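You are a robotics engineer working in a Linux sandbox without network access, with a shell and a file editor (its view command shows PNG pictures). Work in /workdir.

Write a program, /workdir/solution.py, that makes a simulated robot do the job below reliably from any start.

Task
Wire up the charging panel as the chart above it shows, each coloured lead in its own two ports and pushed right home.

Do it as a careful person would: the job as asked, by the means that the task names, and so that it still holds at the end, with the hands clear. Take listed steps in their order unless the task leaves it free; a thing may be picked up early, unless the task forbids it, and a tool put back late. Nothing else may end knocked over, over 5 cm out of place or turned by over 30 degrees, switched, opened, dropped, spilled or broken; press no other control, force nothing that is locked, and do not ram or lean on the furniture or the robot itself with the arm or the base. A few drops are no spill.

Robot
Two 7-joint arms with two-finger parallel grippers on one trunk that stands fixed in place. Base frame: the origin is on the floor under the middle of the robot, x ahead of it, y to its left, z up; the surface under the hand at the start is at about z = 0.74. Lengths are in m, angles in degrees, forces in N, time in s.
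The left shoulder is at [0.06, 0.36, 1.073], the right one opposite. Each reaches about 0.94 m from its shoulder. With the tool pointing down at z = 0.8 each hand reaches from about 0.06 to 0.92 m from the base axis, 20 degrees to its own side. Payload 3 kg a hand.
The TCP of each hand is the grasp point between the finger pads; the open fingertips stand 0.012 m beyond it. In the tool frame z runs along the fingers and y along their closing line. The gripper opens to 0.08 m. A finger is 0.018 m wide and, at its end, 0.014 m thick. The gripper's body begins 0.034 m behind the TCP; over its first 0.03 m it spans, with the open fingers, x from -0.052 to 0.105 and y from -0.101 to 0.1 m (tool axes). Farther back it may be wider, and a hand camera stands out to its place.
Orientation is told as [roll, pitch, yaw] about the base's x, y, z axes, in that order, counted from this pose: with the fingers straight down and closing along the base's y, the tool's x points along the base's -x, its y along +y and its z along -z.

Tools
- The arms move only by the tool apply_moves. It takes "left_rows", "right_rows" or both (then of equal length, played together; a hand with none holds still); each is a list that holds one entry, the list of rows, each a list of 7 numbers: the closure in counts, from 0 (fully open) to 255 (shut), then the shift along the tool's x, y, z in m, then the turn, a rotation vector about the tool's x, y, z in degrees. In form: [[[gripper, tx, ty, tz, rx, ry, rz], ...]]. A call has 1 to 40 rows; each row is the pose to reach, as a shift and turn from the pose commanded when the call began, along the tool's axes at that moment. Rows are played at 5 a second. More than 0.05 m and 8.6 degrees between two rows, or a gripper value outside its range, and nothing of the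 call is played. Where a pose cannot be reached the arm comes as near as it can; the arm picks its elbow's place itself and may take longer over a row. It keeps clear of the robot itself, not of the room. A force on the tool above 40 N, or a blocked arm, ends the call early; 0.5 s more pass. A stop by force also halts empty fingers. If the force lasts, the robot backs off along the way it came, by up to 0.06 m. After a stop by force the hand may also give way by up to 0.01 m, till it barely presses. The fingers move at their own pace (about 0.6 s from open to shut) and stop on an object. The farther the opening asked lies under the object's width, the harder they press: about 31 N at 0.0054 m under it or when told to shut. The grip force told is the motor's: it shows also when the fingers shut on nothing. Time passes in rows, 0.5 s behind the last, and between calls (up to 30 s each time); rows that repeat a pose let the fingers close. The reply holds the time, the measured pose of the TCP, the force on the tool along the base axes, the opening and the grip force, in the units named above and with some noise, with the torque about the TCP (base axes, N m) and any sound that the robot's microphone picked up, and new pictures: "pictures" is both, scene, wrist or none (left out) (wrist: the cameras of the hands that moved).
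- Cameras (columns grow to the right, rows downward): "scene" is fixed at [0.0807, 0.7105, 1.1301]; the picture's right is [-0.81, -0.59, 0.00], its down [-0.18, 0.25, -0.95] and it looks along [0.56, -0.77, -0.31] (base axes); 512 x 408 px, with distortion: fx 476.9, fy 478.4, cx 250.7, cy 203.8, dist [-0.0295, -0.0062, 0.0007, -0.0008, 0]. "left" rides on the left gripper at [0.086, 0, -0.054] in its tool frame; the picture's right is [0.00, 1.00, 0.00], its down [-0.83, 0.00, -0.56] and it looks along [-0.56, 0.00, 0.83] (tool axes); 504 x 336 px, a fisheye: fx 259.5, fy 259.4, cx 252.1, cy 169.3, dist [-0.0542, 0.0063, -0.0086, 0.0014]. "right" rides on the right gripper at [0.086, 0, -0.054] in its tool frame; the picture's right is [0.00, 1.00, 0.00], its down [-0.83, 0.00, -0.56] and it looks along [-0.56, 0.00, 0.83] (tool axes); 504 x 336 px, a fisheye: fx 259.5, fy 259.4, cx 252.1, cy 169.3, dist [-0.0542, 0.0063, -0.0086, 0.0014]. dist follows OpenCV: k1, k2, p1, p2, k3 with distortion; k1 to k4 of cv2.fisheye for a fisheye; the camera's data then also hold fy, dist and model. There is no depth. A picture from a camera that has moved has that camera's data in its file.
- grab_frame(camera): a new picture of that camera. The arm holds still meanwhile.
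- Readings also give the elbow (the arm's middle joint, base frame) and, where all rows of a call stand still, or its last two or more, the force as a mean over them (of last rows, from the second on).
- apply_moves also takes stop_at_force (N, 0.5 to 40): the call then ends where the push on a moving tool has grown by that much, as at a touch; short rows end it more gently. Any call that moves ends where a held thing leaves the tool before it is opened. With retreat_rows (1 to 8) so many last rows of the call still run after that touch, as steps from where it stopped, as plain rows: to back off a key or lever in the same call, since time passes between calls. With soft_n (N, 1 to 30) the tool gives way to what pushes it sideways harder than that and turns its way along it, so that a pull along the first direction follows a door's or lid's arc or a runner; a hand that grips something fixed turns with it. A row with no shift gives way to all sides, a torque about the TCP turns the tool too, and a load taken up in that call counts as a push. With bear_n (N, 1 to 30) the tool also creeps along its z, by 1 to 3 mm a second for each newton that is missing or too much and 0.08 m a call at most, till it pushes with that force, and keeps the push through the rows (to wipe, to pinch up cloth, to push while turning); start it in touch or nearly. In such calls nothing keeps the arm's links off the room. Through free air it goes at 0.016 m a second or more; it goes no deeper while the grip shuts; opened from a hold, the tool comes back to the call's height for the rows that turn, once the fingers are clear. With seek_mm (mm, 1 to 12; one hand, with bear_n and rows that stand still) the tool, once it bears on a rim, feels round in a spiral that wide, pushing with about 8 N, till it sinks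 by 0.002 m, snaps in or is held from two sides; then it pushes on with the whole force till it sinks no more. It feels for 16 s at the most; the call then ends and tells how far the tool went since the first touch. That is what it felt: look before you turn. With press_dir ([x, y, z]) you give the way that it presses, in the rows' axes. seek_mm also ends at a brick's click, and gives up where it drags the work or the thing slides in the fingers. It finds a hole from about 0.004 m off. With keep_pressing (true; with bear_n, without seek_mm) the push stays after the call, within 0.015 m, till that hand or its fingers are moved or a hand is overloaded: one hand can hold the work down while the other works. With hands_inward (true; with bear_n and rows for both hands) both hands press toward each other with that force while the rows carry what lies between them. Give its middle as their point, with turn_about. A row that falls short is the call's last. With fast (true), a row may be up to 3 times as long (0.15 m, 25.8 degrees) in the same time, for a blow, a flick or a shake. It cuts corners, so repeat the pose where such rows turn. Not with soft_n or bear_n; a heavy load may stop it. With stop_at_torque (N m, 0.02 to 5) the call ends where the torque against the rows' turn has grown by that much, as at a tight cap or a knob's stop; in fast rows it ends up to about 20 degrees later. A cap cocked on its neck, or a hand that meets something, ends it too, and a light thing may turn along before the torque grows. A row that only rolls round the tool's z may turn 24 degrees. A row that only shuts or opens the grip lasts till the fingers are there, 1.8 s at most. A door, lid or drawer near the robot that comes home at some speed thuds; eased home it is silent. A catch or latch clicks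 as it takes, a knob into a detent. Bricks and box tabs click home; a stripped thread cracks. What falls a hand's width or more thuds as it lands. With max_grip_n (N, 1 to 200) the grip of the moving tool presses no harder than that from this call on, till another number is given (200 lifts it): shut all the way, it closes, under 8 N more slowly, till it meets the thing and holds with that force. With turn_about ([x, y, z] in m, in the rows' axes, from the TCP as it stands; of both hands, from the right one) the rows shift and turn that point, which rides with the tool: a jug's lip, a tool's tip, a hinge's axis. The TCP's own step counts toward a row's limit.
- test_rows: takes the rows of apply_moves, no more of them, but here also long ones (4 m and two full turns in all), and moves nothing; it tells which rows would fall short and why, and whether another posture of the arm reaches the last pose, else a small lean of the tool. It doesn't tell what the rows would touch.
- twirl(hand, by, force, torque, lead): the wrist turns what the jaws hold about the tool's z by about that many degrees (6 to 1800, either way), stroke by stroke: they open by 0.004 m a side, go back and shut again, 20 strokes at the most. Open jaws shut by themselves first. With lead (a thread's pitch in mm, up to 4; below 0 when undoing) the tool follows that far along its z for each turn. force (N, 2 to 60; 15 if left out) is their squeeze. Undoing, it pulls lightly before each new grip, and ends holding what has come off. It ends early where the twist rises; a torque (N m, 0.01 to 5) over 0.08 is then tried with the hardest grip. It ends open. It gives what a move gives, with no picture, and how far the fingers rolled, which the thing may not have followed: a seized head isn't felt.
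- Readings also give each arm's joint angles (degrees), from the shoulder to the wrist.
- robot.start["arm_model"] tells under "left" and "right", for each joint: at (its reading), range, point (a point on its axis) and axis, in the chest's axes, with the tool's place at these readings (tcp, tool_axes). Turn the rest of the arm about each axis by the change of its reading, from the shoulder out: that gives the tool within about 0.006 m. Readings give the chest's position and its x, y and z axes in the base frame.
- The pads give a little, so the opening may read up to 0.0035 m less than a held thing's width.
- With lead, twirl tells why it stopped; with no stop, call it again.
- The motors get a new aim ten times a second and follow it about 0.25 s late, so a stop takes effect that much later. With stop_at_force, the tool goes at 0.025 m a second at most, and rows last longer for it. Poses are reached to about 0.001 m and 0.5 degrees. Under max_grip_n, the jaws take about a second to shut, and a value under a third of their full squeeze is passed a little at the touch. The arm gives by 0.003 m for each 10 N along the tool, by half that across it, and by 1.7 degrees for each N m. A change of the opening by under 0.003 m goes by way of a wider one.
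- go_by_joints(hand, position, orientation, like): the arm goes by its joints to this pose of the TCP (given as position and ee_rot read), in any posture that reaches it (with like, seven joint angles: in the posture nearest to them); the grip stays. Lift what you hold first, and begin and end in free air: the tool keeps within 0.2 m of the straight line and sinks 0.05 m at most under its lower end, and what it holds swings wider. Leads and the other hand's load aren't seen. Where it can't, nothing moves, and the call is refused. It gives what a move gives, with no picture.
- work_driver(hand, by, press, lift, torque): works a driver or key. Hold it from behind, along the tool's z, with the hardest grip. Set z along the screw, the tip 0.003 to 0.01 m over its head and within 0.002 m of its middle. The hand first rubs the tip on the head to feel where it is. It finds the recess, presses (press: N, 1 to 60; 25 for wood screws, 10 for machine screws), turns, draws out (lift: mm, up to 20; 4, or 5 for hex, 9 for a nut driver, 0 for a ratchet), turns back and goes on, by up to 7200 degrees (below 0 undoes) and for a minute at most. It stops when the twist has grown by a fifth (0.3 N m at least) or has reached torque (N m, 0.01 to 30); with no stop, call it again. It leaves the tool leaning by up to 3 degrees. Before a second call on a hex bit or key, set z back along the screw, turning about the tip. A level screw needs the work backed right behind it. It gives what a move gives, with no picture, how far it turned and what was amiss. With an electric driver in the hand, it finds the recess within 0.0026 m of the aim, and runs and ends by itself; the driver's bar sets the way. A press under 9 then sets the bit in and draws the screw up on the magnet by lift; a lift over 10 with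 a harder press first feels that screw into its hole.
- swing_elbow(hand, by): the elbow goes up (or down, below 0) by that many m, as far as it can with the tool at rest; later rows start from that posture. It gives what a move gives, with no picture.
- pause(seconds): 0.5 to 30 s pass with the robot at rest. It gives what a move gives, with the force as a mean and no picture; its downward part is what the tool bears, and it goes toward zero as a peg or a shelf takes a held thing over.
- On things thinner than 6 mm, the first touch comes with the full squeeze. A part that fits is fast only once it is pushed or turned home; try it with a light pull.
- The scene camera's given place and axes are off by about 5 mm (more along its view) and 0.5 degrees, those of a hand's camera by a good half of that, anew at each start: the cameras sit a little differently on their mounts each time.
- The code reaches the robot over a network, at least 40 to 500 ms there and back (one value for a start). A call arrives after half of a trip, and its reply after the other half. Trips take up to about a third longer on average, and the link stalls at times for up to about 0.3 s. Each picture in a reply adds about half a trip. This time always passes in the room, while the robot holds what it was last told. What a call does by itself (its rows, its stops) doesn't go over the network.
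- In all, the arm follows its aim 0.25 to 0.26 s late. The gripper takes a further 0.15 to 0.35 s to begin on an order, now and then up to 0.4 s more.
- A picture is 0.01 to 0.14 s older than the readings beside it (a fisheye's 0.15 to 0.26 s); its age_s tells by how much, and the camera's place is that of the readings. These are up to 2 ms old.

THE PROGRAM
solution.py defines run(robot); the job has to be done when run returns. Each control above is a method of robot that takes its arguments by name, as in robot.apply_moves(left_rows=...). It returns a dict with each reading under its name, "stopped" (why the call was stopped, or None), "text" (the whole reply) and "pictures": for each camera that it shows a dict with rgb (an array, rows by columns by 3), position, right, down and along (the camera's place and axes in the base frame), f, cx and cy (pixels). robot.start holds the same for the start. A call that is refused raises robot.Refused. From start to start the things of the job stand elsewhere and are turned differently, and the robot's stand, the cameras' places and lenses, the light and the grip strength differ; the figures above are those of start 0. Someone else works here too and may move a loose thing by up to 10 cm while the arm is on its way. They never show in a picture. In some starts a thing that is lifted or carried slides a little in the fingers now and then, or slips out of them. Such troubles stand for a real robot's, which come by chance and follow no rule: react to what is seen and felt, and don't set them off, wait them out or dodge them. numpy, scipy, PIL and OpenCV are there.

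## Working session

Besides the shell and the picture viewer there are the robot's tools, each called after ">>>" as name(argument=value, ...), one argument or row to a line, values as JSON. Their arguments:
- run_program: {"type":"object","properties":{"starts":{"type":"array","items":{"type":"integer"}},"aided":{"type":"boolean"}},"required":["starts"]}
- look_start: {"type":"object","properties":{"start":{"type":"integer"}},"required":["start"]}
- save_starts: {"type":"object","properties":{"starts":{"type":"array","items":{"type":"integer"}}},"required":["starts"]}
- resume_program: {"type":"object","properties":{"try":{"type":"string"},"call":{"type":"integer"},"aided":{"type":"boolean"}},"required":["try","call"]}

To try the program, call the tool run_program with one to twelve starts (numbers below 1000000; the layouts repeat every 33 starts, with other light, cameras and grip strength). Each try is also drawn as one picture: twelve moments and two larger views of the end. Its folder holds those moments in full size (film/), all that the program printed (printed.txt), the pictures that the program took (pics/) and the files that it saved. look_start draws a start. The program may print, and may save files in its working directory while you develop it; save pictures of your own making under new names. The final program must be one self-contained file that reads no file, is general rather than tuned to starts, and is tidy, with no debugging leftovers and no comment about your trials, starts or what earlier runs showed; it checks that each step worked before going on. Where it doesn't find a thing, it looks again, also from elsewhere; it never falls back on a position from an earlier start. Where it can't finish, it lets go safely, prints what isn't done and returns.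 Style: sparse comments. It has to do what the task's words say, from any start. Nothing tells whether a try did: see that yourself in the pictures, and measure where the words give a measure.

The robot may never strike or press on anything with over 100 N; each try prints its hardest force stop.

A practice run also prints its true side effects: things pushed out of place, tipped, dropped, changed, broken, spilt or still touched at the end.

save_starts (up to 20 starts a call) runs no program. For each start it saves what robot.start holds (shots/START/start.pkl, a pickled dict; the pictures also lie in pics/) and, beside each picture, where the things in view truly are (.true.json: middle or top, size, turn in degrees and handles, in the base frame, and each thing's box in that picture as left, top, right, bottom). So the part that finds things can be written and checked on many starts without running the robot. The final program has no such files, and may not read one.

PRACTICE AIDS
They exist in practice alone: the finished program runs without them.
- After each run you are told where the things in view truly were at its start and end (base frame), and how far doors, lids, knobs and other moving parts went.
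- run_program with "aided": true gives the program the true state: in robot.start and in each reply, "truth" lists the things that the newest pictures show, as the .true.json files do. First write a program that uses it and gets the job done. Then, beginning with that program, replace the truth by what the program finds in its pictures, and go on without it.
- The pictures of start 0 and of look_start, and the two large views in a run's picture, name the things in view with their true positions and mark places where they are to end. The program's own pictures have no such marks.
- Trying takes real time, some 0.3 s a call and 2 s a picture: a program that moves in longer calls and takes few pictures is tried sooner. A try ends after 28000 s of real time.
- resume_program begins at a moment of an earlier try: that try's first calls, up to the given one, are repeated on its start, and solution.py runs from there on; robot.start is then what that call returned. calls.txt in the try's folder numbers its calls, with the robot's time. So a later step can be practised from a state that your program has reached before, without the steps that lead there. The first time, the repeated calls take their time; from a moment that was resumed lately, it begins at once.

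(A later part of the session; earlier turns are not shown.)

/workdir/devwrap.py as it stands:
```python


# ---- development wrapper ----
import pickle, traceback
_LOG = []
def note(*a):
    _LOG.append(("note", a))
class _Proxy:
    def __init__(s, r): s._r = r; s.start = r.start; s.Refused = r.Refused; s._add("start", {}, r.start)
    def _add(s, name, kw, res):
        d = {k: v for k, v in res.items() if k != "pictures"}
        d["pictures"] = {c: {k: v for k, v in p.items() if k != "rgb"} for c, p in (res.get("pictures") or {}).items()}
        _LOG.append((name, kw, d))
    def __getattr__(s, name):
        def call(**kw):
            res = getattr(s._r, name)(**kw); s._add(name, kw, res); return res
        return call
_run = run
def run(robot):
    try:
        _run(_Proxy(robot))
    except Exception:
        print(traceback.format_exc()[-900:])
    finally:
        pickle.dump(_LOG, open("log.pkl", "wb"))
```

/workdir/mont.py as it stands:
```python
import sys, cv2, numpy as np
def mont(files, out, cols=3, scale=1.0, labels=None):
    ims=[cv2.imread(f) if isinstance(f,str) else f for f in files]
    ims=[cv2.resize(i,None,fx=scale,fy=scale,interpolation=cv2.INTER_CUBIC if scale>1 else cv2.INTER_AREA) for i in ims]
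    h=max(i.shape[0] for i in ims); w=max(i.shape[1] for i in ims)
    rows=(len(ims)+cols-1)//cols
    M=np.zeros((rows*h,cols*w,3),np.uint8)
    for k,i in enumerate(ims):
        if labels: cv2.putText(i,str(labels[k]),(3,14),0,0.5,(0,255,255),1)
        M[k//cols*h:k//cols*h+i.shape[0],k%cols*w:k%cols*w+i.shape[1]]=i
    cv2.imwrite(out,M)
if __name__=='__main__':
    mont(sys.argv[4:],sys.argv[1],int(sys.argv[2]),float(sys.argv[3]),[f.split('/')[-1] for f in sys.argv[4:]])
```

```bash
cd /workdir && sed -n 420,640p solution.py
```

```text
    def __init__(self, robot):
        self.robot = robot
        self.state = dict(robot.start)
        self.closure = dict.fromkeys(HANDS, 0.0)
        self.heard = []

    def pose(self, hand):
        roll, pitch, yaw = self.state[hand + "_ee_rot"]
        return Pose(np.array(self.state[hand + "_position"], float), wrist_heading(hand, yaw), -pitch, roll)

    def width(self, hand):
        return self.state[hand + "_width"]

    def between(self, hand, way, step, swing):
        """The poses on the way, at most a step and a swing apart."""
        poses, last = [], self.pose(hand)
        for goal in way:
            goal = goal._replace(heading=wrist_heading(hand, goal.heading))
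            turning = np.linalg.norm(np.subtract(goal[1:], last[1:]))
            count = int(max(np.linalg.norm(goal.position - last.position) / step, turning / swing)) + 1
            poses += [Pose(*(a + (b - a) * (i + 1) / count for a, b in zip(last, goal))) for i in range(count)]
            last = goal
        return poses

    def rows(self, hand, poses):
        origin, axes = self.pose(hand).position, self.pose(hand).axes
        return [[self.closure[hand], *(axes.T @ (pose.position - origin)).tolist(),
                 *Rotation.from_matrix(axes.T @ pose.axes).as_rotvec(degrees=True).tolist()] for pose in poses]

    def play(self, rows, **options):
        try:
            reply = self.robot.apply_moves(**{hand + "_rows": [rows[hand]] for hand in rows}, **options)
        except self.robot.Refused as refusal:
            raise Trouble(f"a move was refused: {refusal}") from refusal
        self.state.update(reply)
        self.heard += [line for line in reply["text"].splitlines() if "heard" in line]
        return reply

    def move(self, ways, step=0.035, swing=7.0, hold=0, within=0.025, pictures=None, **options):
        """Takes each hand along its list of poses; raises Trouble where it doesn't get there."""
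        poses = {hand: self.between(hand, way, step, swing) for hand, way in ways.items()}
        count = max(map(len, poses.values())) + hold
        poses = {hand: way + way[-1:] * (count - len(way)) for hand, way in poses.items()}
        for first in range(0, count, 40):
            if pictures and first + 40 >= count:
                options["pictures"] = pictures
            reply = self.play({hand: self.rows(hand, way[first:first + 40]) for hand, way in poses.items()}, **options)
            if reply["stopped"]:
                raise Trouble(reply["stopped"])
        if any(np.linalg.norm(self.pose(hand).position - way[-1].position) > within for hand, way in ways.items()):
            raise Trouble("a hand fell short of its goal")
        return reply

    def reaches(self, hand, way):
        wrists = np.array([pose.position - WRIST_BACK * pose.axes[:, 2] for pose in way])
        if np.linalg.norm(wrists[:, :2] - SHOULDER * [1, SIDE[hand]], axis=1).min() < LEAST_REACH:
            return False
        for coarse in (1, 2, 4, 8):
            rows = self.rows(hand, self.between(hand, way, 0.02 * coarse, 6.0 * coarse))
            if len(rows) <= 40:
                break
        try:
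            return "every row is in reach" in self.robot.test_rows(**{hand + "_rows": [rows]})["text"]
        except self.robot.Refused:
            return False

    def park(self):
        """Takes both hands aside, and sets an arm right that has wandered into an odd posture."""
        places = {hand: PARK * [1, SIDE[hand], 1] for hand in HANDS}
        with suppress(Trouble):
            self.move({hand: [Pose(places[hand], 0.0, 0.0)] for hand in HANDS}, step=0.045)
        for hand in HANDS:
            astray = np.linalg.norm(self.pose(hand).position - places[hand]) > 0.05
            if astray or np.abs(self.state[hand + "_joint angles"] - PARK_JOINTS).max() > 70:
                with suppress(self.robot.Refused):
                    self.state.update(self.robot.go_by_joints(
                        hand=hand, position=places[hand].tolist(), orientation=[0, 0, 0], like=PARK_JOINTS.tolist()))

    def set_jaws(self, hand, width):
        self.closure[hand] = 255 * (1 - width / FULL_WIDTH)

    def jaws(self, hand, width):
        self.set_jaws(hand, width)
        self.play({hand: [[self.closure[hand], 0, 0, 0, 0, 0, 0]] * 3})
        return self.width(hand)

    def creep(self, hand, pose):
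        """Goes slowly to a pose; tells whether the fingers touched something first."""
        poses = self.between(hand, [pose], 0.001, 1.0)[:38]
        return bool(self.play({hand: self.rows(hand, poses + poses[-1:])}, stop_at_force=3)["stopped"])

    def settle(self, hand, pose):
        """Lowers the fingers from a little over a pose on the bench until their tips are just off it."""
        self.move({hand: [pose.shifted(0.022 * UP)]}, step=0.02, hold=1)
        self.move({hand: [pose.shifted(0.005 * UP)]}, step=0.006, hold=1, within=0.004, stop_at_force=8)
        for clearance in (0.0012, 0.0008, 0.0006):
            self.creep(hand, pose.shifted(clearance * UP))
            if (self.pose(hand).position - pose.position) @ UP < 0.0012:
                break

    def grip(self, hand):
        """Shuts the fingers, and again if a force stop halted them."""
        self.closure[hand] = 255.0
        for _ in range(2):
            if not self.play({hand: [[255.0, 0, 0, 0, 0, 0, 0]] * 4})["stopped"]:
                break
        return self.width(hand)

    def press(self, hand, direction, force, **options):
        """Pushes along a direction; tells whether something snapped home."""
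        before = len(self.heard)
        reply = self.play({hand: [[self.closure[hand], 0, 0, 0, 0, 0, 0]] * 5}, bear_n=force,
                          press_dir=(self.pose(hand).axes.T @ direction).tolist(), **options)
        if "out of reach" in reply["text"]:
            raise Trouble("the arm cannot push any farther")
        return any("snap" in sound for sound in self.heard[before:])


def hand_points():
    """Points on the hand's body, its camera and the wrist, in tool axes."""
    body = [(x, y, z) for x in (-0.032, 0.032) for y in np.linspace(-0.101, 0.101, 9) for z in (-0.034, -0.07, -0.11)]
    parts = [(x, y, z) for x in (-0.052, 0.105) for y in (-0.022, 0.022) for z in (-0.045, -0.08)]
    wrist = [(*(0.06 * unit(angle)[:2]), z) for angle in range(0, 360, 45) for z in (-0.16, -0.28)]
    return np.array(body + parts + wrist)


HAND_POINTS = hand_points()


def heading_of(direction):
    return np.degrees(np.arctan2(direction[1], direction[0]))


def lay_cable(start, start_way, ends, end_ways, length):
    """Roughly how a cable of this length lies from one sleeve to each of many, and how hard it is bent."""
    t = np.linspace(0, 1, 33)[:, None]
    fixed = (1 - t) ** 2 * (1 + 2 * t) * start + t ** 2 * (3 - 2 * t) * ends[:, None]
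    bulge = 3 * (1 - t) ** 2 * t * start_way + 3 * (1 - t) * t ** 2 * end_ways[:, None]
    handle = np.full((len(ends), 1, 1), length / 2)
    for halving in range(2, 9):
        too_long = np.linalg.norm(np.diff(fixed + handle * bulge, axis=1), axis=2).sum(1) > length
        handle += np.where(too_long, -1, 1)[:, None, None] * length / 2 ** halving
    courses = fixed + handle * bulge
    steps = np.diff(courses, axis=1)
    bends = np.radians(wrap(np.diff(heading_of(steps.T).T, axis=1)))
    return courses, length * (bends ** 2 / (np.linalg.norm(steps[:, 1:], axis=2) + 1e-4)).sum(1)


class Scene:
    """What one survey shows: the plugged ports, the loose plugs, their cables and the room between them."""

    def __init__(self, layers, chart, tried):
        self.panel = panel = layers[0].panel
        self.chart = chart
        self.plugged = {port for colour, ports in chart.items() for port in ports
                        if port in tried and self.in_port(layers, colour, port)}
        bodies, self.maps = merge(layers, BODY_RADIUS), merge(layers, 0.003)
        self.loose = {}
        for colour, ports in chart.items():
            fitted = [(fit_plug(plug, layers), plug.score) for plug in find_plugs(colour, bodies[colour], panel)]
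            fitted = [plug._replace(score=plug.score * shape) for plug, shape in fitted]
            found = sorted((plug for plug in fitted if plug.score > 0.45), key=lambda plug: -plug.score)
            self.loose[colour] = sorted(found[:len(set(ports) - self.plugged)],
                                        key=lambda plug: -panel.local(plug.middle)[1])
        self.covers = {id(plug): self.crossings(plug) for plugs in self.loose.values() for plug in plugs}

    def in_port(self, layers, colour, port):
        """Whether a sleeve and cable of this colour stand out from the port."""
        corner = self.panel.world(0.042, PORT_OFFSETS[port] - 0.008, PORT_HEIGHT)
        points = grid(corner, 0.001 * self.panel.left, -0.003 * self.panel.into, 17, 6)
        layer = min(layers, key=lambda layer: np.linalg.norm(layer.view.position - self.panel.ports[port]))
        return layer.look_up(layer.shares[colour], points).max(1).mean() > 0.4

    def course(self, plug):
        return trace(plug, self.maps, self.panel)

    def cable_length(self, colour):
        """The length between the sleeves, where the cable can be followed from one to the other."""
        if len(self.loose[colour]) == 2:
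            first, second = self.loose[colour]
            gaps = np.linalg.norm(self.course(first) - second.at(SLEEVE_END), axis=1)
            if len(gaps) > 25 and gaps[25:].min() < 0.01:
                return CABLE_STEP * (25 + gaps[25:].argmin())
        return None

    def others(self, plug):
        return [other for plugs in self.loose.values() for other in plugs if other is not plug]

    def room(self, colours):
        """A map of the distance to the nearest lead of these colours."""
        taken = np.max([self.maps[colour] for colour in colours], axis=0) > 0.4
        taken[0, 0] = True
        return CELL * distance_transform_edt(~taken)

    def is_crowded(self, colour, middle, heading, inner, jaws, shadow=None):
        """Whether any lead lies where the fingers would come down beside this spot, or another one between them."""
        across = np.arange(-jaws / 2 - FINGER - 0.001, jaws / 2 + FINGER + 0.002, 0.002)
        spots = self.panel.local(middle + np.linspace(-0.013, 0.013, 14)[:, None, None] * unit(heading)
                                 + across[:, None] * unit(heading + 90))
        shares = {other: at_cells(self.maps[other], spots) for other in COLOURS}
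        beside = np.max(list(shares.values()), axis=0)[:, np.abs(across) > inner]
        foreign = np.max([shares[other] for other in COLOURS if other not in (colour, shadow)], axis=0)
        return (beside > 0.4).any() or (foreign > np.maximum(shares[colour], 0.62)).sum() > 6

    def crossings(self, plug):
        """(distance from the sleeve, colour) wherever another lead crosses on top of this plug or its cable."""
        course = np.vstack([plug.at(SLEEVE_END + CABLE_STEP * np.arange(7, 0, -1)), self.course(plug)])
        steps = np.arange(0, len(course) - 1, CELL / CABLE_STEP)
        points = np.array([np.interp(steps, np.arange(len(course)), values) for values in course.T]).T
        angles = np.arange(18, 163, 6)
        ways = np.moveaxis(unit(heading_of(np.gradient(points, axis=0).T)[:, None] + angles), 0, -1)
        lines = self.panel.local(points[:, None, None] + CELL * np.arange(-16, 17)[:, None] * ways[:, :, None])
        colours = [colour for colour in COLOURS if colour != plug.colour]
        shares = np.array([at_cells(self.maps[colour], lines) for colour in colours])
        # Shadows and the fringe of a blue cable look blackish, so black has to show more strongly.
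        scores = np.minimum(shares[..., :9].mean(-1), shares[..., -9:].mean(-1))
        scores -= 0.3 * (np.array(colours) == "black")[:, None, None]
        best = scores.max((0, 2))
        own = at_cells(maximum_filter(self.maps[plug.colour], 2), self.panel.local(points))
        found = []
        for index in np.flatnonzero((best > 0.3) & (best == maximum_filter(best, 21))):
```

View /workdir/v/m.png

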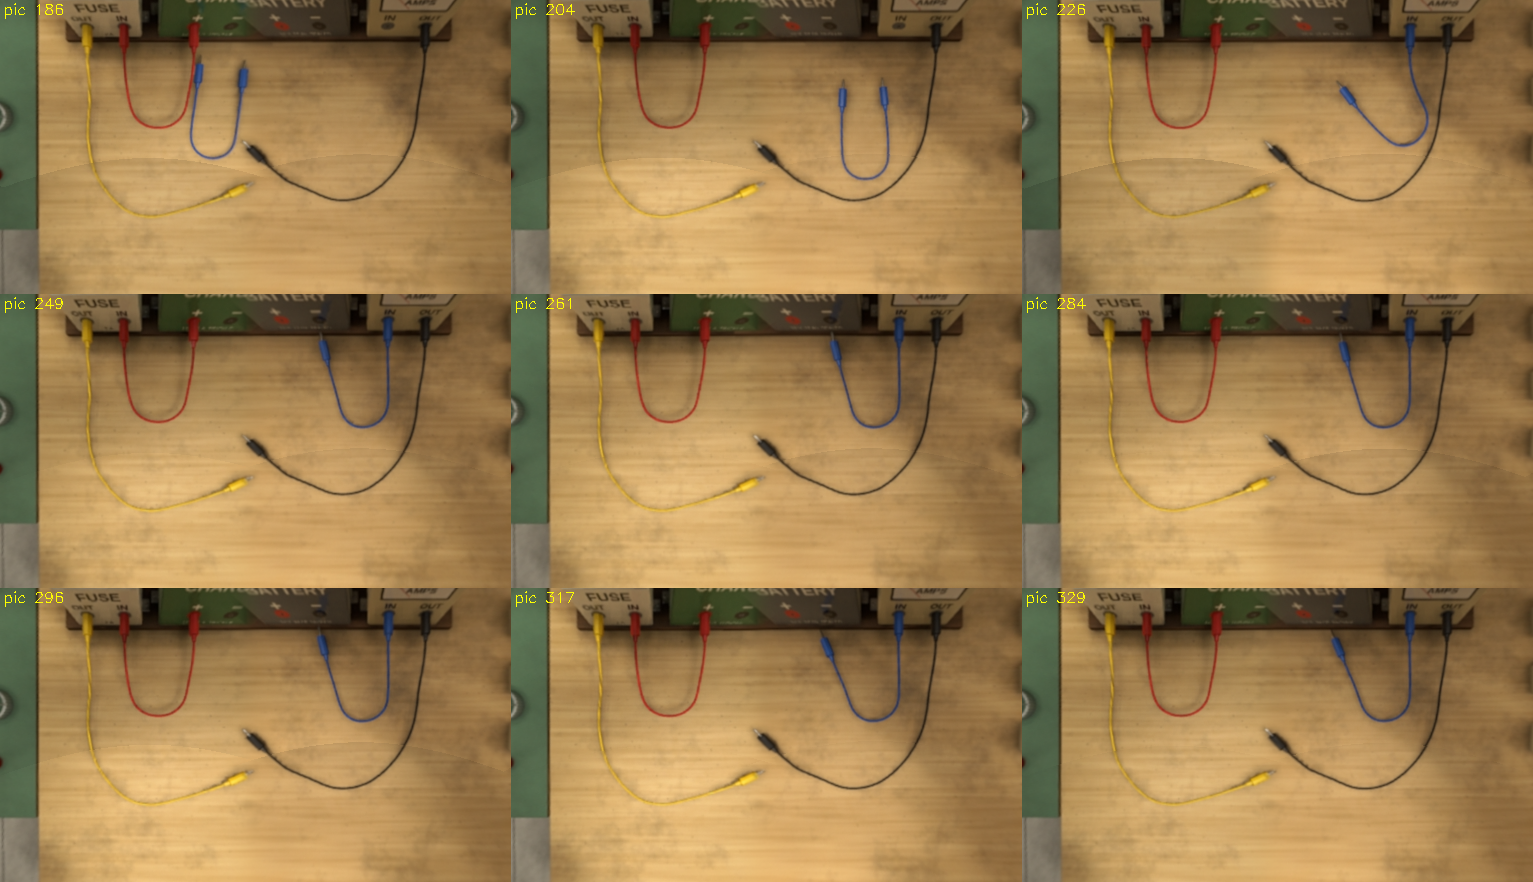

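```bash
cd /workdir && sed -n 195,330p runs/033_start723494/calls.txt | awk '{printf "%s:%s%s ", $1,$2,($4=="test_rows"?"T":($4=="apply_moves"?"":$4))}'; echo; ls runs/033_start723494/film; cat t_show.py | head -40; cat runs/033_start723494/pics/233_right.json
```

```text
195:483.8 196:484.9 197:486.9 198:487.1T 199:490.0 200:491.7 201:492.8 202:511.3 203:513.0 204:515.5 205:516.9 206:518.4 207:522.3 208:524.5 209:531.0 210:531.3T 211:537.1 212:539.0 213:540.9 214:542.6 215:544.0 216:545.5 217:549.7 218:554.9 219:557.2 220:563.5 221:563.8T 222:568.1 223:570.5 224:572.3 225:573.9 226:575.5 227:577.1 228:578.4 229:580.3 230:580.5T 231:582.7 232:584.4 233:585.5 234:604.0 235:605.7 236:607.9 237:609.2 238:610.7 239:614.6 240:616.9 241:623.3 242:623.5T 243:629.3 244:631.4 245:633.5 246:635.2 247:636.6 248:638.1 249:641.7 250:646.0 251:648.3 252:655.0 253:655.2T 254:659.5 255:662.0 256:663.7 257:665.3 258:666.9 259:669.0 260:670.9 261:671.0T 262:673.1 263:674.8 264:675.9 265:694.2 266:695.9 267:698.1 268:699.4 269:701.0 270:704.9 271:707.2 272:713.6 273:713.8T 274:719.7 275:721.6 276:723.5 277:725.3 278:726.6 279:728.1 280:732.4 281:737.4 282:739.7 283:746.0 284:746.3T 285:746.5T 286:750.8 287:753.5 288:755.1 289:756.7 290:758.4 291:760.3 292:762.8 293:764.3 294:766.1 295:767.6 296:768.9 297:770.6 298:775.3 299:777.6 300:783.9 301:784.1T 302:788.6 303:791.0 304:792.7 305:794.3 306:795.8 307:797.5 308:799.6 309:799.8T 310:802.9 311:804.6 312:805.7 313:812.7 314:814.4 315:817.0 316:818.3 317:819.8 318:824.5 319:827.5 320:833.1 321:833.3T 322:837.3 323:838.6 324:840.3 325:841.9 326:843.5 327:845.2 328:846.5 329:848.6 330:848.8T 
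00_0s.png
01_41s.png
02_71s.png
03_111s.png
04_153s.png
05_229s.png
06_285s.png
07_399s.png
08_568s.png
09_746s.png
10_833s.png
11_942s.png
from dev import *
exec(source('abc'))
def surveys(L):
    """yields (time, truth, layers) for every survey in a log"""
    cal=[e[1] for e in L if e[0]=='note' and e[1][0]=='cal'][-1]; P=Panel(*cal[1]); M=cal[2]
    for i,e in enumerate(L):
        if e[0]=='note' and e[1][0]=='survey':
            pics=[(c,p,x[2]) for x in L[i+1:i+9] if x[0]!='note' for c,p in x[2]['pictures'].items() if c!='scene'][:4]
            if len(pics)==4: yield pics[0][2]['time_s'],P,[View(p,c,M[c]) for c,p,_ in pics],[x for _,_,x in pics]
def top(P,V,px=0.0015,h=0.005):
    G=grid(P.world(-0.07,0.46,h),-px*P.left,-px*P.into,int(0.92/px),int(0.53/px)); acc=0;w=0
    for v in V:
        k=v.sees(v.project(G))/np.linalg.norm(G-v.position,axis=2)**40
        acc=acc+v.sample(G)*k[...,None]; w=w+k
    return (acc/(w[...,None]+1e-9)).astype(np.uint8)[...,::-1].copy()
if __name__=='__main__':
    ims=[];lab=[]
    for a in sys.argv[3:]:
        r,_,sl=a.partition(':'); S=list(surveys(load(r))); idx=eval('list(range(len(S)))['+(sl or ':')+']')
        for k in idx:
            t,P,V,_=S[k]; ims.append(top(P,V,float(sys.argv[2])/1000)); lab.append(f'{r} #{k} t={t}')
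    mont(ims,'v/m.png',int(sys.argv[1]),1,lab)
{"position": [0.5562, -0.1734, 0.8117], "right": [-0.6163, 0.7876, -0.0013], "down": [0.3652, 0.2872, 0.8855], "along": [0.6978, 0.5453, -0.4646], "f": 259.5, "cx": 252.1, "cy": 169.3, "fy": 259.4, "dist": [-0.0542, 0.0063, -0.0086, 0.0014], "model": "fisheye", "age_s": 0.224}
```

```bash
cd /workdir && sed -n 186,206p runs/033_start723494/calls.txt && cat > solution.py <<'EOF'
def run(robot):
    print(robot.start.get("text", "")[:1500])
    reply = robot.grab_frame(camera="right")
    for thing in reply.get("truth", []):
        if "blue" in str(thing.get("name", thing)):
            print(thing)
    robot.grab_frame(camera="scene")
EOF
cat build.sh; ls src; cat edit.py | head -30
```

```text
186 461.8 s apply_moves
187 464.0 s apply_moves
188 470.3 s apply_moves
189 470.6 s test_rows
190 474.7 s apply_moves
191 477.1 s apply_moves
192 478.8 s apply_moves
193 480.4 s apply_moves
194 482.1 s apply_moves
195 483.8 s apply_moves
196 484.9 s apply_moves
197 486.9 s apply_moves
198 487.1 s test_rows
199 490.0 s apply_moves
200 491.7 s apply_moves
201 492.8 s apply_moves
202 511.3 s apply_moves
203 513.0 s apply_moves
204 515.5 s apply_moves
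205 516.9 s apply_moves
206 518.4 s apply_moves
#!/bin/bash
# build.sh dev|fault|final
cd /workdir
if [ "$1" = final ]; then cat src/*.py | grep -v '# dev$' > solution.py
elif [ "$1" = fault ]; then cat src/*.py devwrap.py devfault.py > solution.py
else cat src/*.py devwrap.py > solution.py; fi
python3 -c "import solution"
a_head.py
b_view.py
c_bench.py
d_arms.py
e_scene.py
f_job.py
def sub(f,a,b):
    s=open(f).read(); assert s.count(a)==1,(f,a,s.count(a)); open(f,'w').write(s.replace(a,b))
def between(f,a,b,new):
    s=open(f).read(); i=s.index(a); j=s.index(b,i); open(f,'w').write(s[:i]+new+s[j:])
A,B,C,D,E,F=('/workdir/src/'+n+'.py' for n in ('a_head','b_view','c_bench','d_arms','e_scene','f_job'))
```

>>> resume_program(
  try="033_start723494",
  call=201,
  aided=true,
)

```text
start 723494: the program ran to its end; ended at 493 s after 2 calls; force stops 0; side effects: cb blue lead a is still touched; picture: runs/034_start723494/film.png
truly, at the start (base frame, m): red patch lead middle [0.549, -0.064, 0.743]; red banana plug middle [0.645, -0.01, 0.747], turned 98.0 degrees; red banana plug middle [0.656, -0.089, 0.747], turned 98.0 degrees; yellow patch lead middle [0.485, 0.181, 0.743]; yellow banana plug middle [0.64, 0.242, 0.747], turned 83.0 degrees; yellow banana plug middle [0.621, 0.087, 0.748], turned 83.0 degrees; blue patch lead middle [0.589, 0.097, 0.743]; blue banana plug middle [0.696, 0.126, 0.747], turned 84.0 degrees; blue banana plug middle [0.687, 0.046, 0.747], turned 84.0 degrees; black patch lead middle [0.498, -0.207, 0.743]; black banana plug middle [0.577, -0.061, 0.748], turned 124.0 degrees; black banana plug middle [0.663, -0.191, 0.747], turned 123.0 degrees; wire guard middle [0.61, 0.49, 0.783], turned 90.0 degrees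; swivel hook middle [0.505, 0.495, 0.767], turned -90.0 degrees; wet cell middle [0.655, -0.452, 0.792], turned -88.0 degrees; wet cell middle [0.55, -0.452, 0.792], turned -94.0 degrees
truly, at the end (base frame, m): red patch lead middle [0.641, 0.2, 0.777]; red banana plug middle [0.743, 0.254, 0.786], turned 90.0 degrees; red banana plug middle [0.743, 0.145, 0.786], turned 90.0 degrees; yellow patch lead middle [0.521, 0.253, 0.751]; yellow banana plug middle [0.743, 0.312, 0.786], turned 90.0 degrees; yellow banana plug middle [0.481, 0.049, 0.748], turned 24.0 degrees; blue patch lead middle [0.626, -0.163, 0.777]; blue banana plug middle [0.71, -0.099, 0.79], turned 90.0 degrees; blue banana plug middle [0.743, -0.208, 0.786], turned 90.0 degrees; black patch lead middle [0.538, -0.175, 0.752]; black banana plug middle [0.549, 0.029, 0.748], turned 136.0 degrees; black banana plug middle [0.743, -0.266, 0.786], turned 90.0 degrees; bulb middle [0.51, 0.6, 0.773], turned 90.0 degrees; lamp globe middle [0.675, 0.575, 0.774], turned 90.0 degrees; lamp handle middle [0.68, 0.81, 0.794], turned -78.0 degrees; wire guard middle [0.61, 0.49, 0.783], turned 90.0 degrees
time_s: 492.8
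left_position: [0.5412, 0.6812, 0.9976]
left_ee_rot: [0.0, -0.1, -0.1]
left_wrist_force: [-0.2, -0.1, -0.3]
left_wrist_torque: [0.01, -0.01, 0.01]
left_width: 0.0799
left_gripper_force: 0.1
left_joint angles: [-21.2, 9.9, -13.0, 117.5, 2.8, 52.9, -35.8]
left_elbow: [0.1793, 0.4258, 1.3693]
right_position: [0.6912, -0.0993, 0.7948]
right_ee_rot: [0.0, -28.2, 0.2]
right_wrist_force: [-0.6, 0.1, 0.0]
right_wrist_torque: [0.04, 0.0, 0.0]
right_width: 0.0134
right_gripper_force: 25.0
right_joint angles: [48.1, 46.0, -22.8, 111.3, 20.9, 1.4, 14.3]
right_elbow: [0.2679, -0.1719, 1.2406]
right joints allow a turn about the tool's z of: [140.0, -290.0]
chest position: [0.0, -0.0, 1.0729]
chest axes: [[1.0, 0.0, 0.0], [0.0, 1.0, 0.0], [0.0, 0.0, 1.0]]
{'name': 'blue patch lead', 'centre': [0.626, -0.163, 0.777], 'corners': [[0.579, -0.137, 0.77], [0.598, -0.2, 0.773], [0.71, -0.208, 0.785], [0.677, -0.099, 0.788]], 'top_z': 0.788}
{'name': 'blue banana plug', 'centre': [0.71, -0.099, 0.79], 'size': [0.015, 0.015, 0.05], 'yaw': 90.0, 'tilt': 92, 'foot_top_z': [0.78, 0.799]}
{'name': 'blue banana plug', 'centre': [0.743, -0.208, 0.786], 'size': [0.015, 0.015, 0.05], 'yaw': 90.0, 'tilt': 91, 'foot_top_z': [0.777, 0.794]}
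```

>>> resume_program(
  try="033_start723494",
  call=202,
  aided=true,
)

```text
start 723494: the program ran to its end; ended at 512 s after 2 calls; force stops 0; side effects: cb blue lead a is still touched; picture: runs/035_start723494/film.png
truly, at the start (base frame, m): red patch lead middle [0.549, -0.064, 0.743]; red banana plug middle [0.645, -0.01, 0.747], turned 98.0 degrees; red banana plug middle [0.656, -0.089, 0.747], turned 98.0 degrees; yellow patch lead middle [0.485, 0.181, 0.743]; yellow banana plug middle [0.64, 0.242, 0.747], turned 83.0 degrees; yellow banana plug middle [0.621, 0.087, 0.748], turned 83.0 degrees; blue patch lead middle [0.589, 0.097, 0.743]; blue banana plug middle [0.696, 0.126, 0.747], turned 84.0 degrees; blue banana plug middle [0.687, 0.046, 0.747], turned 84.0 degrees; black patch lead middle [0.498, -0.207, 0.743]; black banana plug middle [0.577, -0.061, 0.748], turned 124.0 degrees; black banana plug middle [0.663, -0.191, 0.747], turned 123.0 degrees; wire guard middle [0.61, 0.49, 0.783], turned 90.0 degrees; swivel hook middle [0.505, 0.495, 0.767], turned -90.0 degrees; wet cell middle [0.655, -0.452, 0.792], turned -88.0 degrees; wet cell middle [0.55, -0.452, 0.792], turned -94.0 degrees
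truly, at the end (base frame, m): red patch lead middle [0.641, 0.2, 0.777]; red banana plug middle [0.743, 0.254, 0.786], turned 90.0 degrees; red banana plug middle [0.743, 0.145, 0.786], turned 90.0 degrees; yellow patch lead middle [0.521, 0.253, 0.751]; yellow banana plug middle [0.743, 0.312, 0.786], turned 90.0 degrees; yellow banana plug middle [0.481, 0.049, 0.748], turned 24.0 degrees; blue patch lead middle [0.639, -0.16, 0.761]; blue banana plug middle [0.728, -0.104, 0.792], turned 83.0 degrees; blue banana plug middle [0.743, -0.208, 0.786], turned 90.0 degrees; black patch lead middle [0.538, -0.175, 0.752]; black banana plug middle [0.549, 0.029, 0.748], turned 136.0 degrees; black banana plug middle [0.743, -0.266, 0.786], turned 90.0 degrees; bulb middle [0.51, 0.6, 0.773], turned 90.0 degrees; lamp globe middle [0.675, 0.575, 0.774], turned 90.0 degrees; lamp handle middle [0.68, 0.81, 0.794], turned -78.0 degrees; wire guard middle [0.61, 0.49, 0.783], turned 90.0 degrees
time_s: 511.3
left_position: [0.5411, 0.6812, 0.9977]
left_ee_rot: [0.0, -0.1, -0.1]
left_wrist_force: [-0.2, -0.1, -0.3]
left_mean force: [0.02, -0.02, 0.01]
left_wrist_torque: [-0.02, 0.02, 0.0]
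left_width: 0.0799
left_gripper_force: 0.0
left_joint angles: [-21.2, 9.9, -13.0, 117.5, 2.8, 52.9, -35.8]
left_elbow: [0.1792, 0.4262, 1.3716]
right_position: [0.712, -0.1042, 0.7907]
right_ee_rot: [0.4, -28.1, 0.3]
right_wrist_force: [-5.0, 1.2, 1.1]
right_mean force: [-7.2, 0.03, -0.29]
right_wrist_torque: [0.0, -0.07, 0.04]
right_width: 0.0137
right_gripper_force: 24.8
right_joint angles: [44.6, 48.0, -21.1, 107.2, 19.8, 2.7, 13.5]
right_elbow: [0.2838, -0.1785, 1.229]
right joints allow a turn about the tool's z of: [140.0, -290.0]
the right tool went since the first touch: [0.0052, -0.0055, -0.0031]
chest position: [-0.0002, -0.0, 1.0729]
chest axes: [[1.0, 0.0, 0.0002], [0.0, 1.0, 0.0], [-0.0002, 0.0, 1.0]]
{'name': 'blue patch lead', 'centre': [0.639, -0.16, 0.761], 'corners': [[0.598, -0.133, 0.742], [0.605, -0.195, 0.761], [0.71, -0.208, 0.785], [0.699, -0.104, 0.777]], 'top_z': 0.785}
{'name': 'blue banana plug', 'centre': [0.728, -0.104, 0.792], 'size': [0.015, 0.015, 0.05], 'yaw': 83.0, 'tilt': 117, 'foot_top_z': [0.773, 0.812]}
{'name': 'blue banana plug', 'centre': [0.743, -0.208, 0.786], 'size': [0.015, 0.015, 0.05], 'yaw': 90.0, 'tilt': 91, 'foot_top_z': [0.777, 0.794]}
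```

>>> resume_program(
  try="033_start723494",
  call=196,
  aided=true,
)

```text
start 723494: the program ran to its end; ended at 486 s after 2 calls; force stops 0; side effects: none; picture: runs/036_start723494/film.png
truly, at the start (base frame, m): red patch lead middle [0.549, -0.064, 0.743]; red banana plug middle [0.645, -0.01, 0.747], turned 98.0 degrees; red banana plug middle [0.656, -0.089, 0.747], turned 98.0 degrees; yellow patch lead middle [0.485, 0.181, 0.743]; yellow banana plug middle [0.64, 0.242, 0.747], turned 83.0 degrees; yellow banana plug middle [0.621, 0.087, 0.748], turned 83.0 degrees; blue patch lead middle [0.589, 0.097, 0.743]; blue banana plug middle [0.696, 0.126, 0.747], turned 84.0 degrees; blue banana plug middle [0.687, 0.046, 0.747], turned 84.0 degrees; black patch lead middle [0.498, -0.207, 0.743]; black banana plug middle [0.577, -0.061, 0.748], turned 124.0 degrees; black banana plug middle [0.663, -0.191, 0.747], turned 123.0 degrees; wire guard middle [0.61, 0.49, 0.783], turned 90.0 degrees; swivel hook middle [0.505, 0.495, 0.767], turned -90.0 degrees; wet cell middle [0.655, -0.452, 0.792], turned -88.0 degrees; wet cell middle [0.55, -0.452, 0.792], turned -94.0 degrees
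truly, at the end (base frame, m): red patch lead middle [0.641, 0.2, 0.777]; red banana plug middle [0.743, 0.254, 0.786], turned 90.0 degrees; red banana plug middle [0.743, 0.145, 0.786], turned 90.0 degrees; yellow patch lead middle [0.521, 0.253, 0.751]; yellow banana plug middle [0.743, 0.312, 0.786], turned 90.0 degrees; yellow banana plug middle [0.481, 0.049, 0.748], turned 24.0 degrees; blue patch lead middle [0.612, -0.198, 0.759]; blue banana plug middle [0.655, -0.098, 0.748], turned 127.0 degrees; blue banana plug middle [0.743, -0.208, 0.786], turned 90.0 degrees; black patch lead middle [0.538, -0.175, 0.752]; black banana plug middle [0.549, 0.029, 0.748], turned 136.0 degrees; black banana plug middle [0.743, -0.266, 0.786], turned 90.0 degrees; bulb middle [0.51, 0.6, 0.773], turned 90.0 degrees; lamp globe middle [0.675, 0.575, 0.774], turned 90.0 degrees; lamp handle middle [0.68, 0.81, 0.794], turned -78.0 degrees; wire guard middle [0.61, 0.49, 0.783], turned 90.0 degrees
time_s: 484.9
left_position: [0.5412, 0.6811, 0.9975]
left_ee_rot: [0.0, -0.1, -0.1]
left_wrist_force: [-0.2, -0.1, -0.3]
left_wrist_torque: [0.01, -0.01, 0.01]
left_width: 0.0799
left_gripper_force: 0.1
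left_joint angles: [-21.2, 9.9, -13.0, 117.5, 2.8, 52.8, -35.8]
left_elbow: [0.1793, 0.4258, 1.3693]
right_position: [0.6387, -0.1068, 0.7554]
right_ee_rot: [-0.1, -28.1, 36.3]
right_wrist_force: [-0.6, 0.1, 0.1]
right_wrist_torque: [0.04, 0.0, 0.0]
right_width: 0.0271
right_gripper_force: 0.0
right_joint angles: [10.0, 44.2, 12.7, 121.3, 0.0, -11.5, -19.1]
right_elbow: [0.3279, -0.2929, 1.2456]
right joints allow a turn about the tool's z of: [210.0, -260.0]
chest position: [0.0, -0.0, 1.0729]
chest axes: [[1.0, 0.0, 0.0], [0.0, 1.0, 0.0], [0.0, 0.0, 1.0]]
{'name': 'blue patch lead', 'centre': [0.612, -0.198, 0.759], 'corners': [[0.558, -0.199, 0.747], [0.599, -0.241, 0.765], [0.71, -0.208, 0.784], [0.628, -0.118, 0.747]], 'top_z': 0.784}
{'name': 'blue banana plug', 'centre': [0.655, -0.098, 0.748], 'size': [0.015, 0.015, 0.05], 'yaw': 127.0, 'tilt': 90, 'foot_top_z': [0.738, 0.757]}
{'name': 'blue banana plug', 'centre': [0.743, -0.208, 0.786], 'size': [0.015, 0.015, 0.05], 'yaw': 90.0, 'tilt': 91, 'foot_top_z': [0.777, 0.794]}
```

>>> resume_program(
  try="033_start723494",
  call=197,
  aided=true,
)

```text
start 723494: the program ran to its end; ended at 488 s after 2 calls; force stops 0; side effects: cb blue lead a is still touched; picture: runs/037_start723494/film.png
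truly, at the start (base frame, m): red patch lead middle [0.549, -0.064, 0.743]; red banana plug middle [0.645, -0.01, 0.747], turned 98.0 degrees; red banana plug middle [0.656, -0.089, 0.747], turned 98.0 degrees; yellow patch lead middle [0.485, 0.181, 0.743]; yellow banana plug middle [0.64, 0.242, 0.747], turned 83.0 degrees; yellow banana plug middle [0.621, 0.087, 0.748], turned 83.0 degrees; blue patch lead middle [0.589, 0.097, 0.743]; blue banana plug middle [0.696, 0.126, 0.747], turned 84.0 degrees; blue banana plug middle [0.687, 0.046, 0.747], turned 84.0 degrees; black patch lead middle [0.498, -0.207, 0.743]; black banana plug middle [0.577, -0.061, 0.748], turned 124.0 degrees; black banana plug middle [0.663, -0.191, 0.747], turned 123.0 degrees; wire guard middle [0.61, 0.49, 0.783], turned 90.0 degrees; swivel hook middle [0.505, 0.495, 0.767], turned -90.0 degrees; wet cell middle [0.655, -0.452, 0.792], turned -88.0 degrees; wet cell middle [0.55, -0.452, 0.792], turned -94.0 degrees
truly, at the end (base frame, m): red patch lead middle [0.641, 0.2, 0.777]; red banana plug middle [0.743, 0.254, 0.786], turned 90.0 degrees; red banana plug middle [0.743, 0.145, 0.786], turned 90.0 degrees; yellow patch lead middle [0.521, 0.253, 0.751]; yellow banana plug middle [0.743, 0.312, 0.786], turned 90.0 degrees; yellow banana plug middle [0.481, 0.049, 0.748], turned 24.0 degrees; blue patch lead middle [0.611, -0.196, 0.76]; blue banana plug middle [0.653, -0.096, 0.748], turned 126.0 degrees; blue banana plug middle [0.743, -0.208, 0.786], turned 90.0 degrees; black patch lead middle [0.538, -0.175, 0.752]; black banana plug middle [0.549, 0.029, 0.748], turned 136.0 degrees; black banana plug middle [0.743, -0.266, 0.786], turned 90.0 degrees; bulb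 middle [0.51, 0.6, 0.773], turned 90.0 degrees; lamp globe middle [0.675, 0.575, 0.774], turned 90.0 degrees; lamp handle middle [0.68, 0.81, 0.794], turned -78.0 degrees; wire guard middle [0.61, 0.49, 0.783], turned 90.0 degrees
time_s: 486.9
left_position: [0.5412, 0.6811, 0.9975]
left_ee_rot: [0.0, -0.1, -0.1]
left_wrist_force: [-0.2, -0.1, -0.3]
left_mean force: [0.08, -0.06, 0.04]
left_wrist_torque: [-0.02, 0.02, 0.0]
left_width: 0.0799
left_gripper_force: 0.0
left_joint angles: [-21.2, 9.9, -13.0, 117.5, 2.8, 52.8, -35.8]
left_elbow: [0.1792, 0.4262, 1.3716]
right_position: [0.6386, -0.1068, 0.7551]
right_ee_rot: [-0.1, -28.1, 36.3]
right_wrist_force: [1.0, 0.1, 0.1]
right_mean force: [-0.24, -0.01, -0.23]
right_wrist_torque: [0.01, 0.04, -0.01]
right_width: 0.0136
right_gripper_force: 24.8
right_joint angles: [10.0, 44.2, 12.7, 121.3, 0.0, -11.5, -19.1]
right_elbow: [0.3298, -0.2925, 1.246]
right joints allow a turn about the tool's z of: [210.0, -260.0]
chest position: [0.0, -0.0, 1.0729]
chest axes: [[1.0, 0.0, 0.0], [0.0, 1.0, 0.0], [0.0, 0.0, 1.0]]
{'name': 'blue patch lead', 'centre': [0.611, -0.196, 0.76], 'corners': [[0.557, -0.197, 0.748], [0.598, -0.239, 0.765], [0.71, -0.208, 0.785], [0.627, -0.115, 0.747]], 'top_z': 0.785}
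{'name': 'blue banana plug', 'centre': [0.653, -0.096, 0.748], 'size': [0.015, 0.015, 0.05], 'yaw': 126.0, 'tilt': 91, 'foot_top_z': [0.738, 0.757]}
{'name': 'blue banana plug', 'centre': [0.743, -0.208, 0.786], 'size': [0.015, 0.015, 0.05], 'yaw': 90.0, 'tilt': 91, 'foot_top_z': [0.777, 0.794]}
```

```bash
cd /workdir && cat t_plan.py | head -20; cat dev.py | head -40; cat devwrap.py; grep -n "# dev$" src/*.py | cut -c1-170
```

```text
from dev import *
NOTES=[]
class Acted(Exception): pass
def note(*a):
    if a[0]=='act': raise Acted(a)
exec(source())
def job_at(run,k):
    L=load(run); cal=[e[1] for e in L if e[0]=='note' and e[1][0]=='cal'][-1]
    class R: start=L[0][2]; Refused=KeyError
    j=Job(R); j.panel=Panel(*cal[1]); j.mounts=cal[2]; j.chart={'red':(1,2),'blue':(5,6),'yellow':(0,4),'black':(3,7)}
    j.lengths={'red':0.29,'blue':0.29,'yellow':0.48,'black':0.48}
    i=[i for i,e in enumerate(L) if e[0]=='note' and e[1][0]=='survey'][k]; j.tried=L[i][1][1]
    V=[View(p,c,j.mounts[c]) for x in L[i+1:i+3] for c,p in x[2]['pictures'].items()]
    j.layers=[Layer(v,j.panel) for v in V]; j.scene=Scene(j.layers,j.chart,j.tried); j.home=set(j.scene.plugged)
    j.arms.reaches=lambda hand,way: all(0.31<np.hypot(*((p.position-0.29*p.axes[:,2])[:2]-[0.06,0.36*SIDE[hand]]))<0.76 for p in way)
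    return j
def plan(j):
    try: j.step()
    except Acted as a: return a.args[0]
    except Trouble as t: return t
import pickle,json,glob,sys,time
import numpy as np, cv2
from mont import mont
np.set_printoptions(precision=3,suppress=True,linewidth=160)
def source(parts='abcdefgh'):
    return ''.join(open(f).read() for f in sorted(glob.glob('/workdir/src/*.py')) if f.split('/')[-1][0] in parts)
def start_truth(s):
    T={}
    for c in ('scene','left','right'):
        for t in json.load(open(f'/workdir/shots/{s}/pics/000_{c}.true.json'))['things']:
            T[(t['name'],tuple(t['centre']))]=t
    return list(T.values())
def stand(things):
    for t in things:
        if t['name']=='wire guard': return np.array([t['centre'][0]-0.61,t['centre'][1]-0.54,0])
    c=[t['centre'] for t in things if t['name']=='wet cell']
    c=min([p for p in c if p[1]>max(q[1] for q in c)-0.01],key=lambda p:p[0])
    return np.array([round((c[0]-0.55)/0.05)*0.05,round((c[1]+0.402)/0.05)*0.05,0])
def load(run):
    """log entries with rgb put back"""
    run=glob.glob(f'/workdir/runs/{run}')[0]
    L=pickle.load(open(run+'/log.pkl','rb')); files={c:sorted(glob.glob(f'{run}/pics/*_{c}.png')) for c in ('left','right','scene')}
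    for e in L:
        if e[0]!='note':
            for c,p in e[2]['pictures'].items():
                p['file']=files[c].pop(0); p['rgb']=cv2.imread(p['file'])[...,::-1].copy()
    return L


# ---- development wrapper ----
import pickle, traceback
_LOG = []
def note(*a):
    _LOG.append(("note", a))
class _Proxy:
    def __init__(s, r): s._r = r; s.start = r.start; s.Refused = r.Refused; s._add("start", {}, r.start)
    def _add(s, name, kw, res):
        d = {k: v for k, v in res.items() if k != "pictures"}
        d["pictures"] = {c: {k: v for k, v in p.items() if k != "rgb"} for c, p in (res.get("pictures") or {}).items()}
        _LOG.append((name, kw, d))
    def __getattr__(s, name):
        def call(**kw):
            res = getattr(s._r, name)(**kw); s._add(name, kw, res); return res
        return call
_run = run
def run(robot):
    try:
        _run(_Proxy(robot))
    except Exception:
        print(traceback.format_exc()[-900:])
    finally:
        pickle.dump(_LOG, open("log.pkl", "wb"))
src/d_arms.py:100:                note("unfold", hand, np.round(self.state[hand + "_joint angles"]))  # dev
src/f_job.py:41:                note("cal", [*self.panel.middle, self.panel.heading], self.mounts)  # dev
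src/f_job.py:61:            note("survey", set(self.tried))  # dev
src/f_job.py:91:        note("cal", [*self.panel.middle, self.panel.heading], self.mounts)  # dev
src/f_job.py:341:        note("act", "cable", colour, hand, [self.panel.local(pose.position) for pose in way])  # dev
src/f_job.py:393:        note("act", "plug", plug.colour, hand, port)  # dev
src/f_job.py:433:        note("fit", tuple(plug), tuple(seen))  # dev
src/f_job.py:450:            note("press", snapped, self.depth(hand))  # dev
src/f_job.py:454:                note("press", snapped, self.depth(hand))  # dev
src/f_job.py:466:        note("act", "again", port, hand)  # dev
src/f_job.py:475:        note("press", snapped, self.depth(hand))  # dev
src/f_job.py:516:                note("trouble", str(trouble))  # dev
```

```bash
cd /workdir && ls runs/03[4-7]_start723494/pics | tr '\n' ' '; python - <<'EOF'
import cv2,glob
from mont import mont
ims=[];lab=[]
for r,l in (('037','gripped'),('034','ready'),('035','after seek')):
    f=sorted(glob.glob(f'runs/{r}_start723494/pics/*_right.png'))[-1]
    im=cv2.imread(f); ims.append(cv2.resize(im[130:336,150:356],None,fx=2.5,fy=2.5,interpolation=cv2.INTER_CUBIC)); lab.append(l)
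mont(ims,'v/m.png',3,1,lab)
EOF
```

```text
runs/034_start723494/pics: 244_right.json 244_right.png 245_scene.json 245_scene.png  runs/035_start723494/pics: 246_right.json 246_right.png 247_scene.json 247_scene.png  runs/036_start723494/pics: 239_right.json 239_right.png 240_scene.json 240_scene.png  runs/037_start723494/pics: 241_right.json 241_right.png 242_scene.json 242_scene.png 
```

View /workdir/v/m.png

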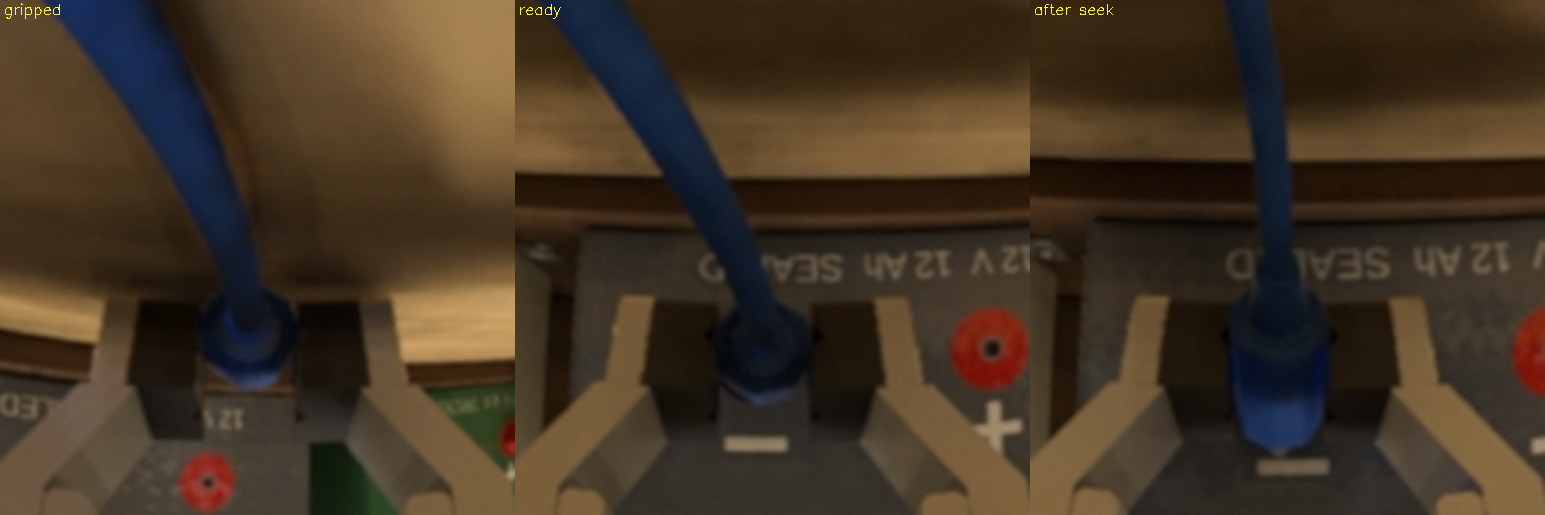

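>>> resume_program(
  try="033_start723494",
  call=233,
  aided=true,
)

```text
start 723494: the program ran to its end; ended at 586 s after 2 calls; force stops 0; side effects: cb blue lead a is still touched; picture: runs/038_start723494/film.png
truly, at the start (base frame, m): red patch lead middle [0.549, -0.064, 0.743]; red banana plug middle [0.645, -0.01, 0.747], turned 98.0 degrees; red banana plug middle [0.656, -0.089, 0.747], turned 98.0 degrees; yellow patch lead middle [0.485, 0.181, 0.743]; yellow banana plug middle [0.64, 0.242, 0.747], turned 83.0 degrees; yellow banana plug middle [0.621, 0.087, 0.748], turned 83.0 degrees; blue patch lead middle [0.589, 0.097, 0.743]; blue banana plug middle [0.696, 0.126, 0.747], turned 84.0 degrees; blue banana plug middle [0.687, 0.046, 0.747], turned 84.0 degrees; black patch lead middle [0.498, -0.207, 0.743]; black banana plug middle [0.577, -0.061, 0.748], turned 124.0 degrees; black banana plug middle [0.663, -0.191, 0.747], turned 123.0 degrees; wire guard middle [0.61, 0.49, 0.783], turned 90.0 degrees; swivel hook middle [0.505, 0.495, 0.767], turned -90.0 degrees; wet cell middle [0.655, -0.452, 0.792], turned -88.0 degrees; wet cell middle [0.55, -0.452, 0.792], turned -94.0 degrees
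truly, at the end (base frame, m): red patch lead middle [0.641, 0.2, 0.777]; red banana plug middle [0.743, 0.254, 0.786], turned 90.0 degrees; red banana plug middle [0.743, 0.145, 0.786], turned 90.0 degrees; yellow patch lead middle [0.521, 0.253, 0.751]; yellow banana plug middle [0.743, 0.312, 0.786], turned 90.0 degrees; yellow banana plug middle [0.481, 0.049, 0.748], turned 24.0 degrees; blue patch lead middle [0.627, -0.163, 0.772]; blue banana plug middle [0.71, -0.1, 0.789], turned 88.0 degrees; blue banana plug middle [0.743, -0.208, 0.786], turned 90.0 degrees; black patch lead middle [0.538, -0.175, 0.752]; black banana plug middle [0.549, 0.029, 0.748], turned 136.0 degrees; black banana plug middle [0.743, -0.266, 0.786], turned 90.0 degrees; bulb middle [0.51, 0.6, 0.773], turned 90.0 degrees; lamp globe middle [0.675, 0.575, 0.774], turned 90.0 degrees; lamp handle middle [0.68, 0.81, 0.794], turned -78.0 degrees; wire guard middle [0.61, 0.49, 0.783], turned 90.0 degrees
time_s: 585.5
left_position: [0.5393, 0.6815, 0.9996]
left_ee_rot: [-0.2, 0.1, -0.2]
left_wrist_force: [0.3, -0.2, 0.2]
left_wrist_torque: [-0.02, 0.02, 0.0]
left_width: 0.0799
left_gripper_force: 0.0
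left_joint angles: [-20.5, 9.7, -13.8, 117.4, 3.0, 53.4, -36.1]
left_elbow: [0.1782, 0.4252, 1.3726]
right_position: [0.6908, -0.1003, 0.7932]
right_ee_rot: [0.1, -27.8, -0.3]
right_wrist_force: [1.0, 0.1, -0.2]
right_wrist_torque: [-0.04, 0.0, -0.04]
right_width: 0.0138
right_gripper_force: 25.5
right_joint angles: [49.9, 46.8, -24.0, 110.6, 27.4, 2.4, 9.6]
right_elbow: [0.2662, -0.1669, 1.2332]
right joints allow a turn about the tool's z of: [140.0, -290.0]
chest position: [0.0, -0.0, 1.0729]
chest axes: [[1.0, 0.0, 0.0], [0.0, 1.0, 0.0], [0.0, 0.0, 1.0]]
{'name': 'blue patch lead', 'centre': [0.627, -0.163, 0.772], 'corners': [[0.58, -0.138, 0.762], [0.598, -0.2, 0.77], [0.71, -0.208, 0.785], [0.677, -0.1, 0.784]], 'top_z': 0.785}
{'name': 'blue banana plug', 'centre': [0.71, -0.1, 0.789], 'size': [0.015, 0.015, 0.05], 'yaw': 88.0, 'tilt': 98, 'foot_top_z': [0.776, 0.801]}
{'name': 'blue banana plug', 'centre': [0.743, -0.208, 0.786], 'size': [0.015, 0.015, 0.05], 'yaw': 90.0, 'tilt': 91, 'foot_top_z': [0.778, 0.794]}
```

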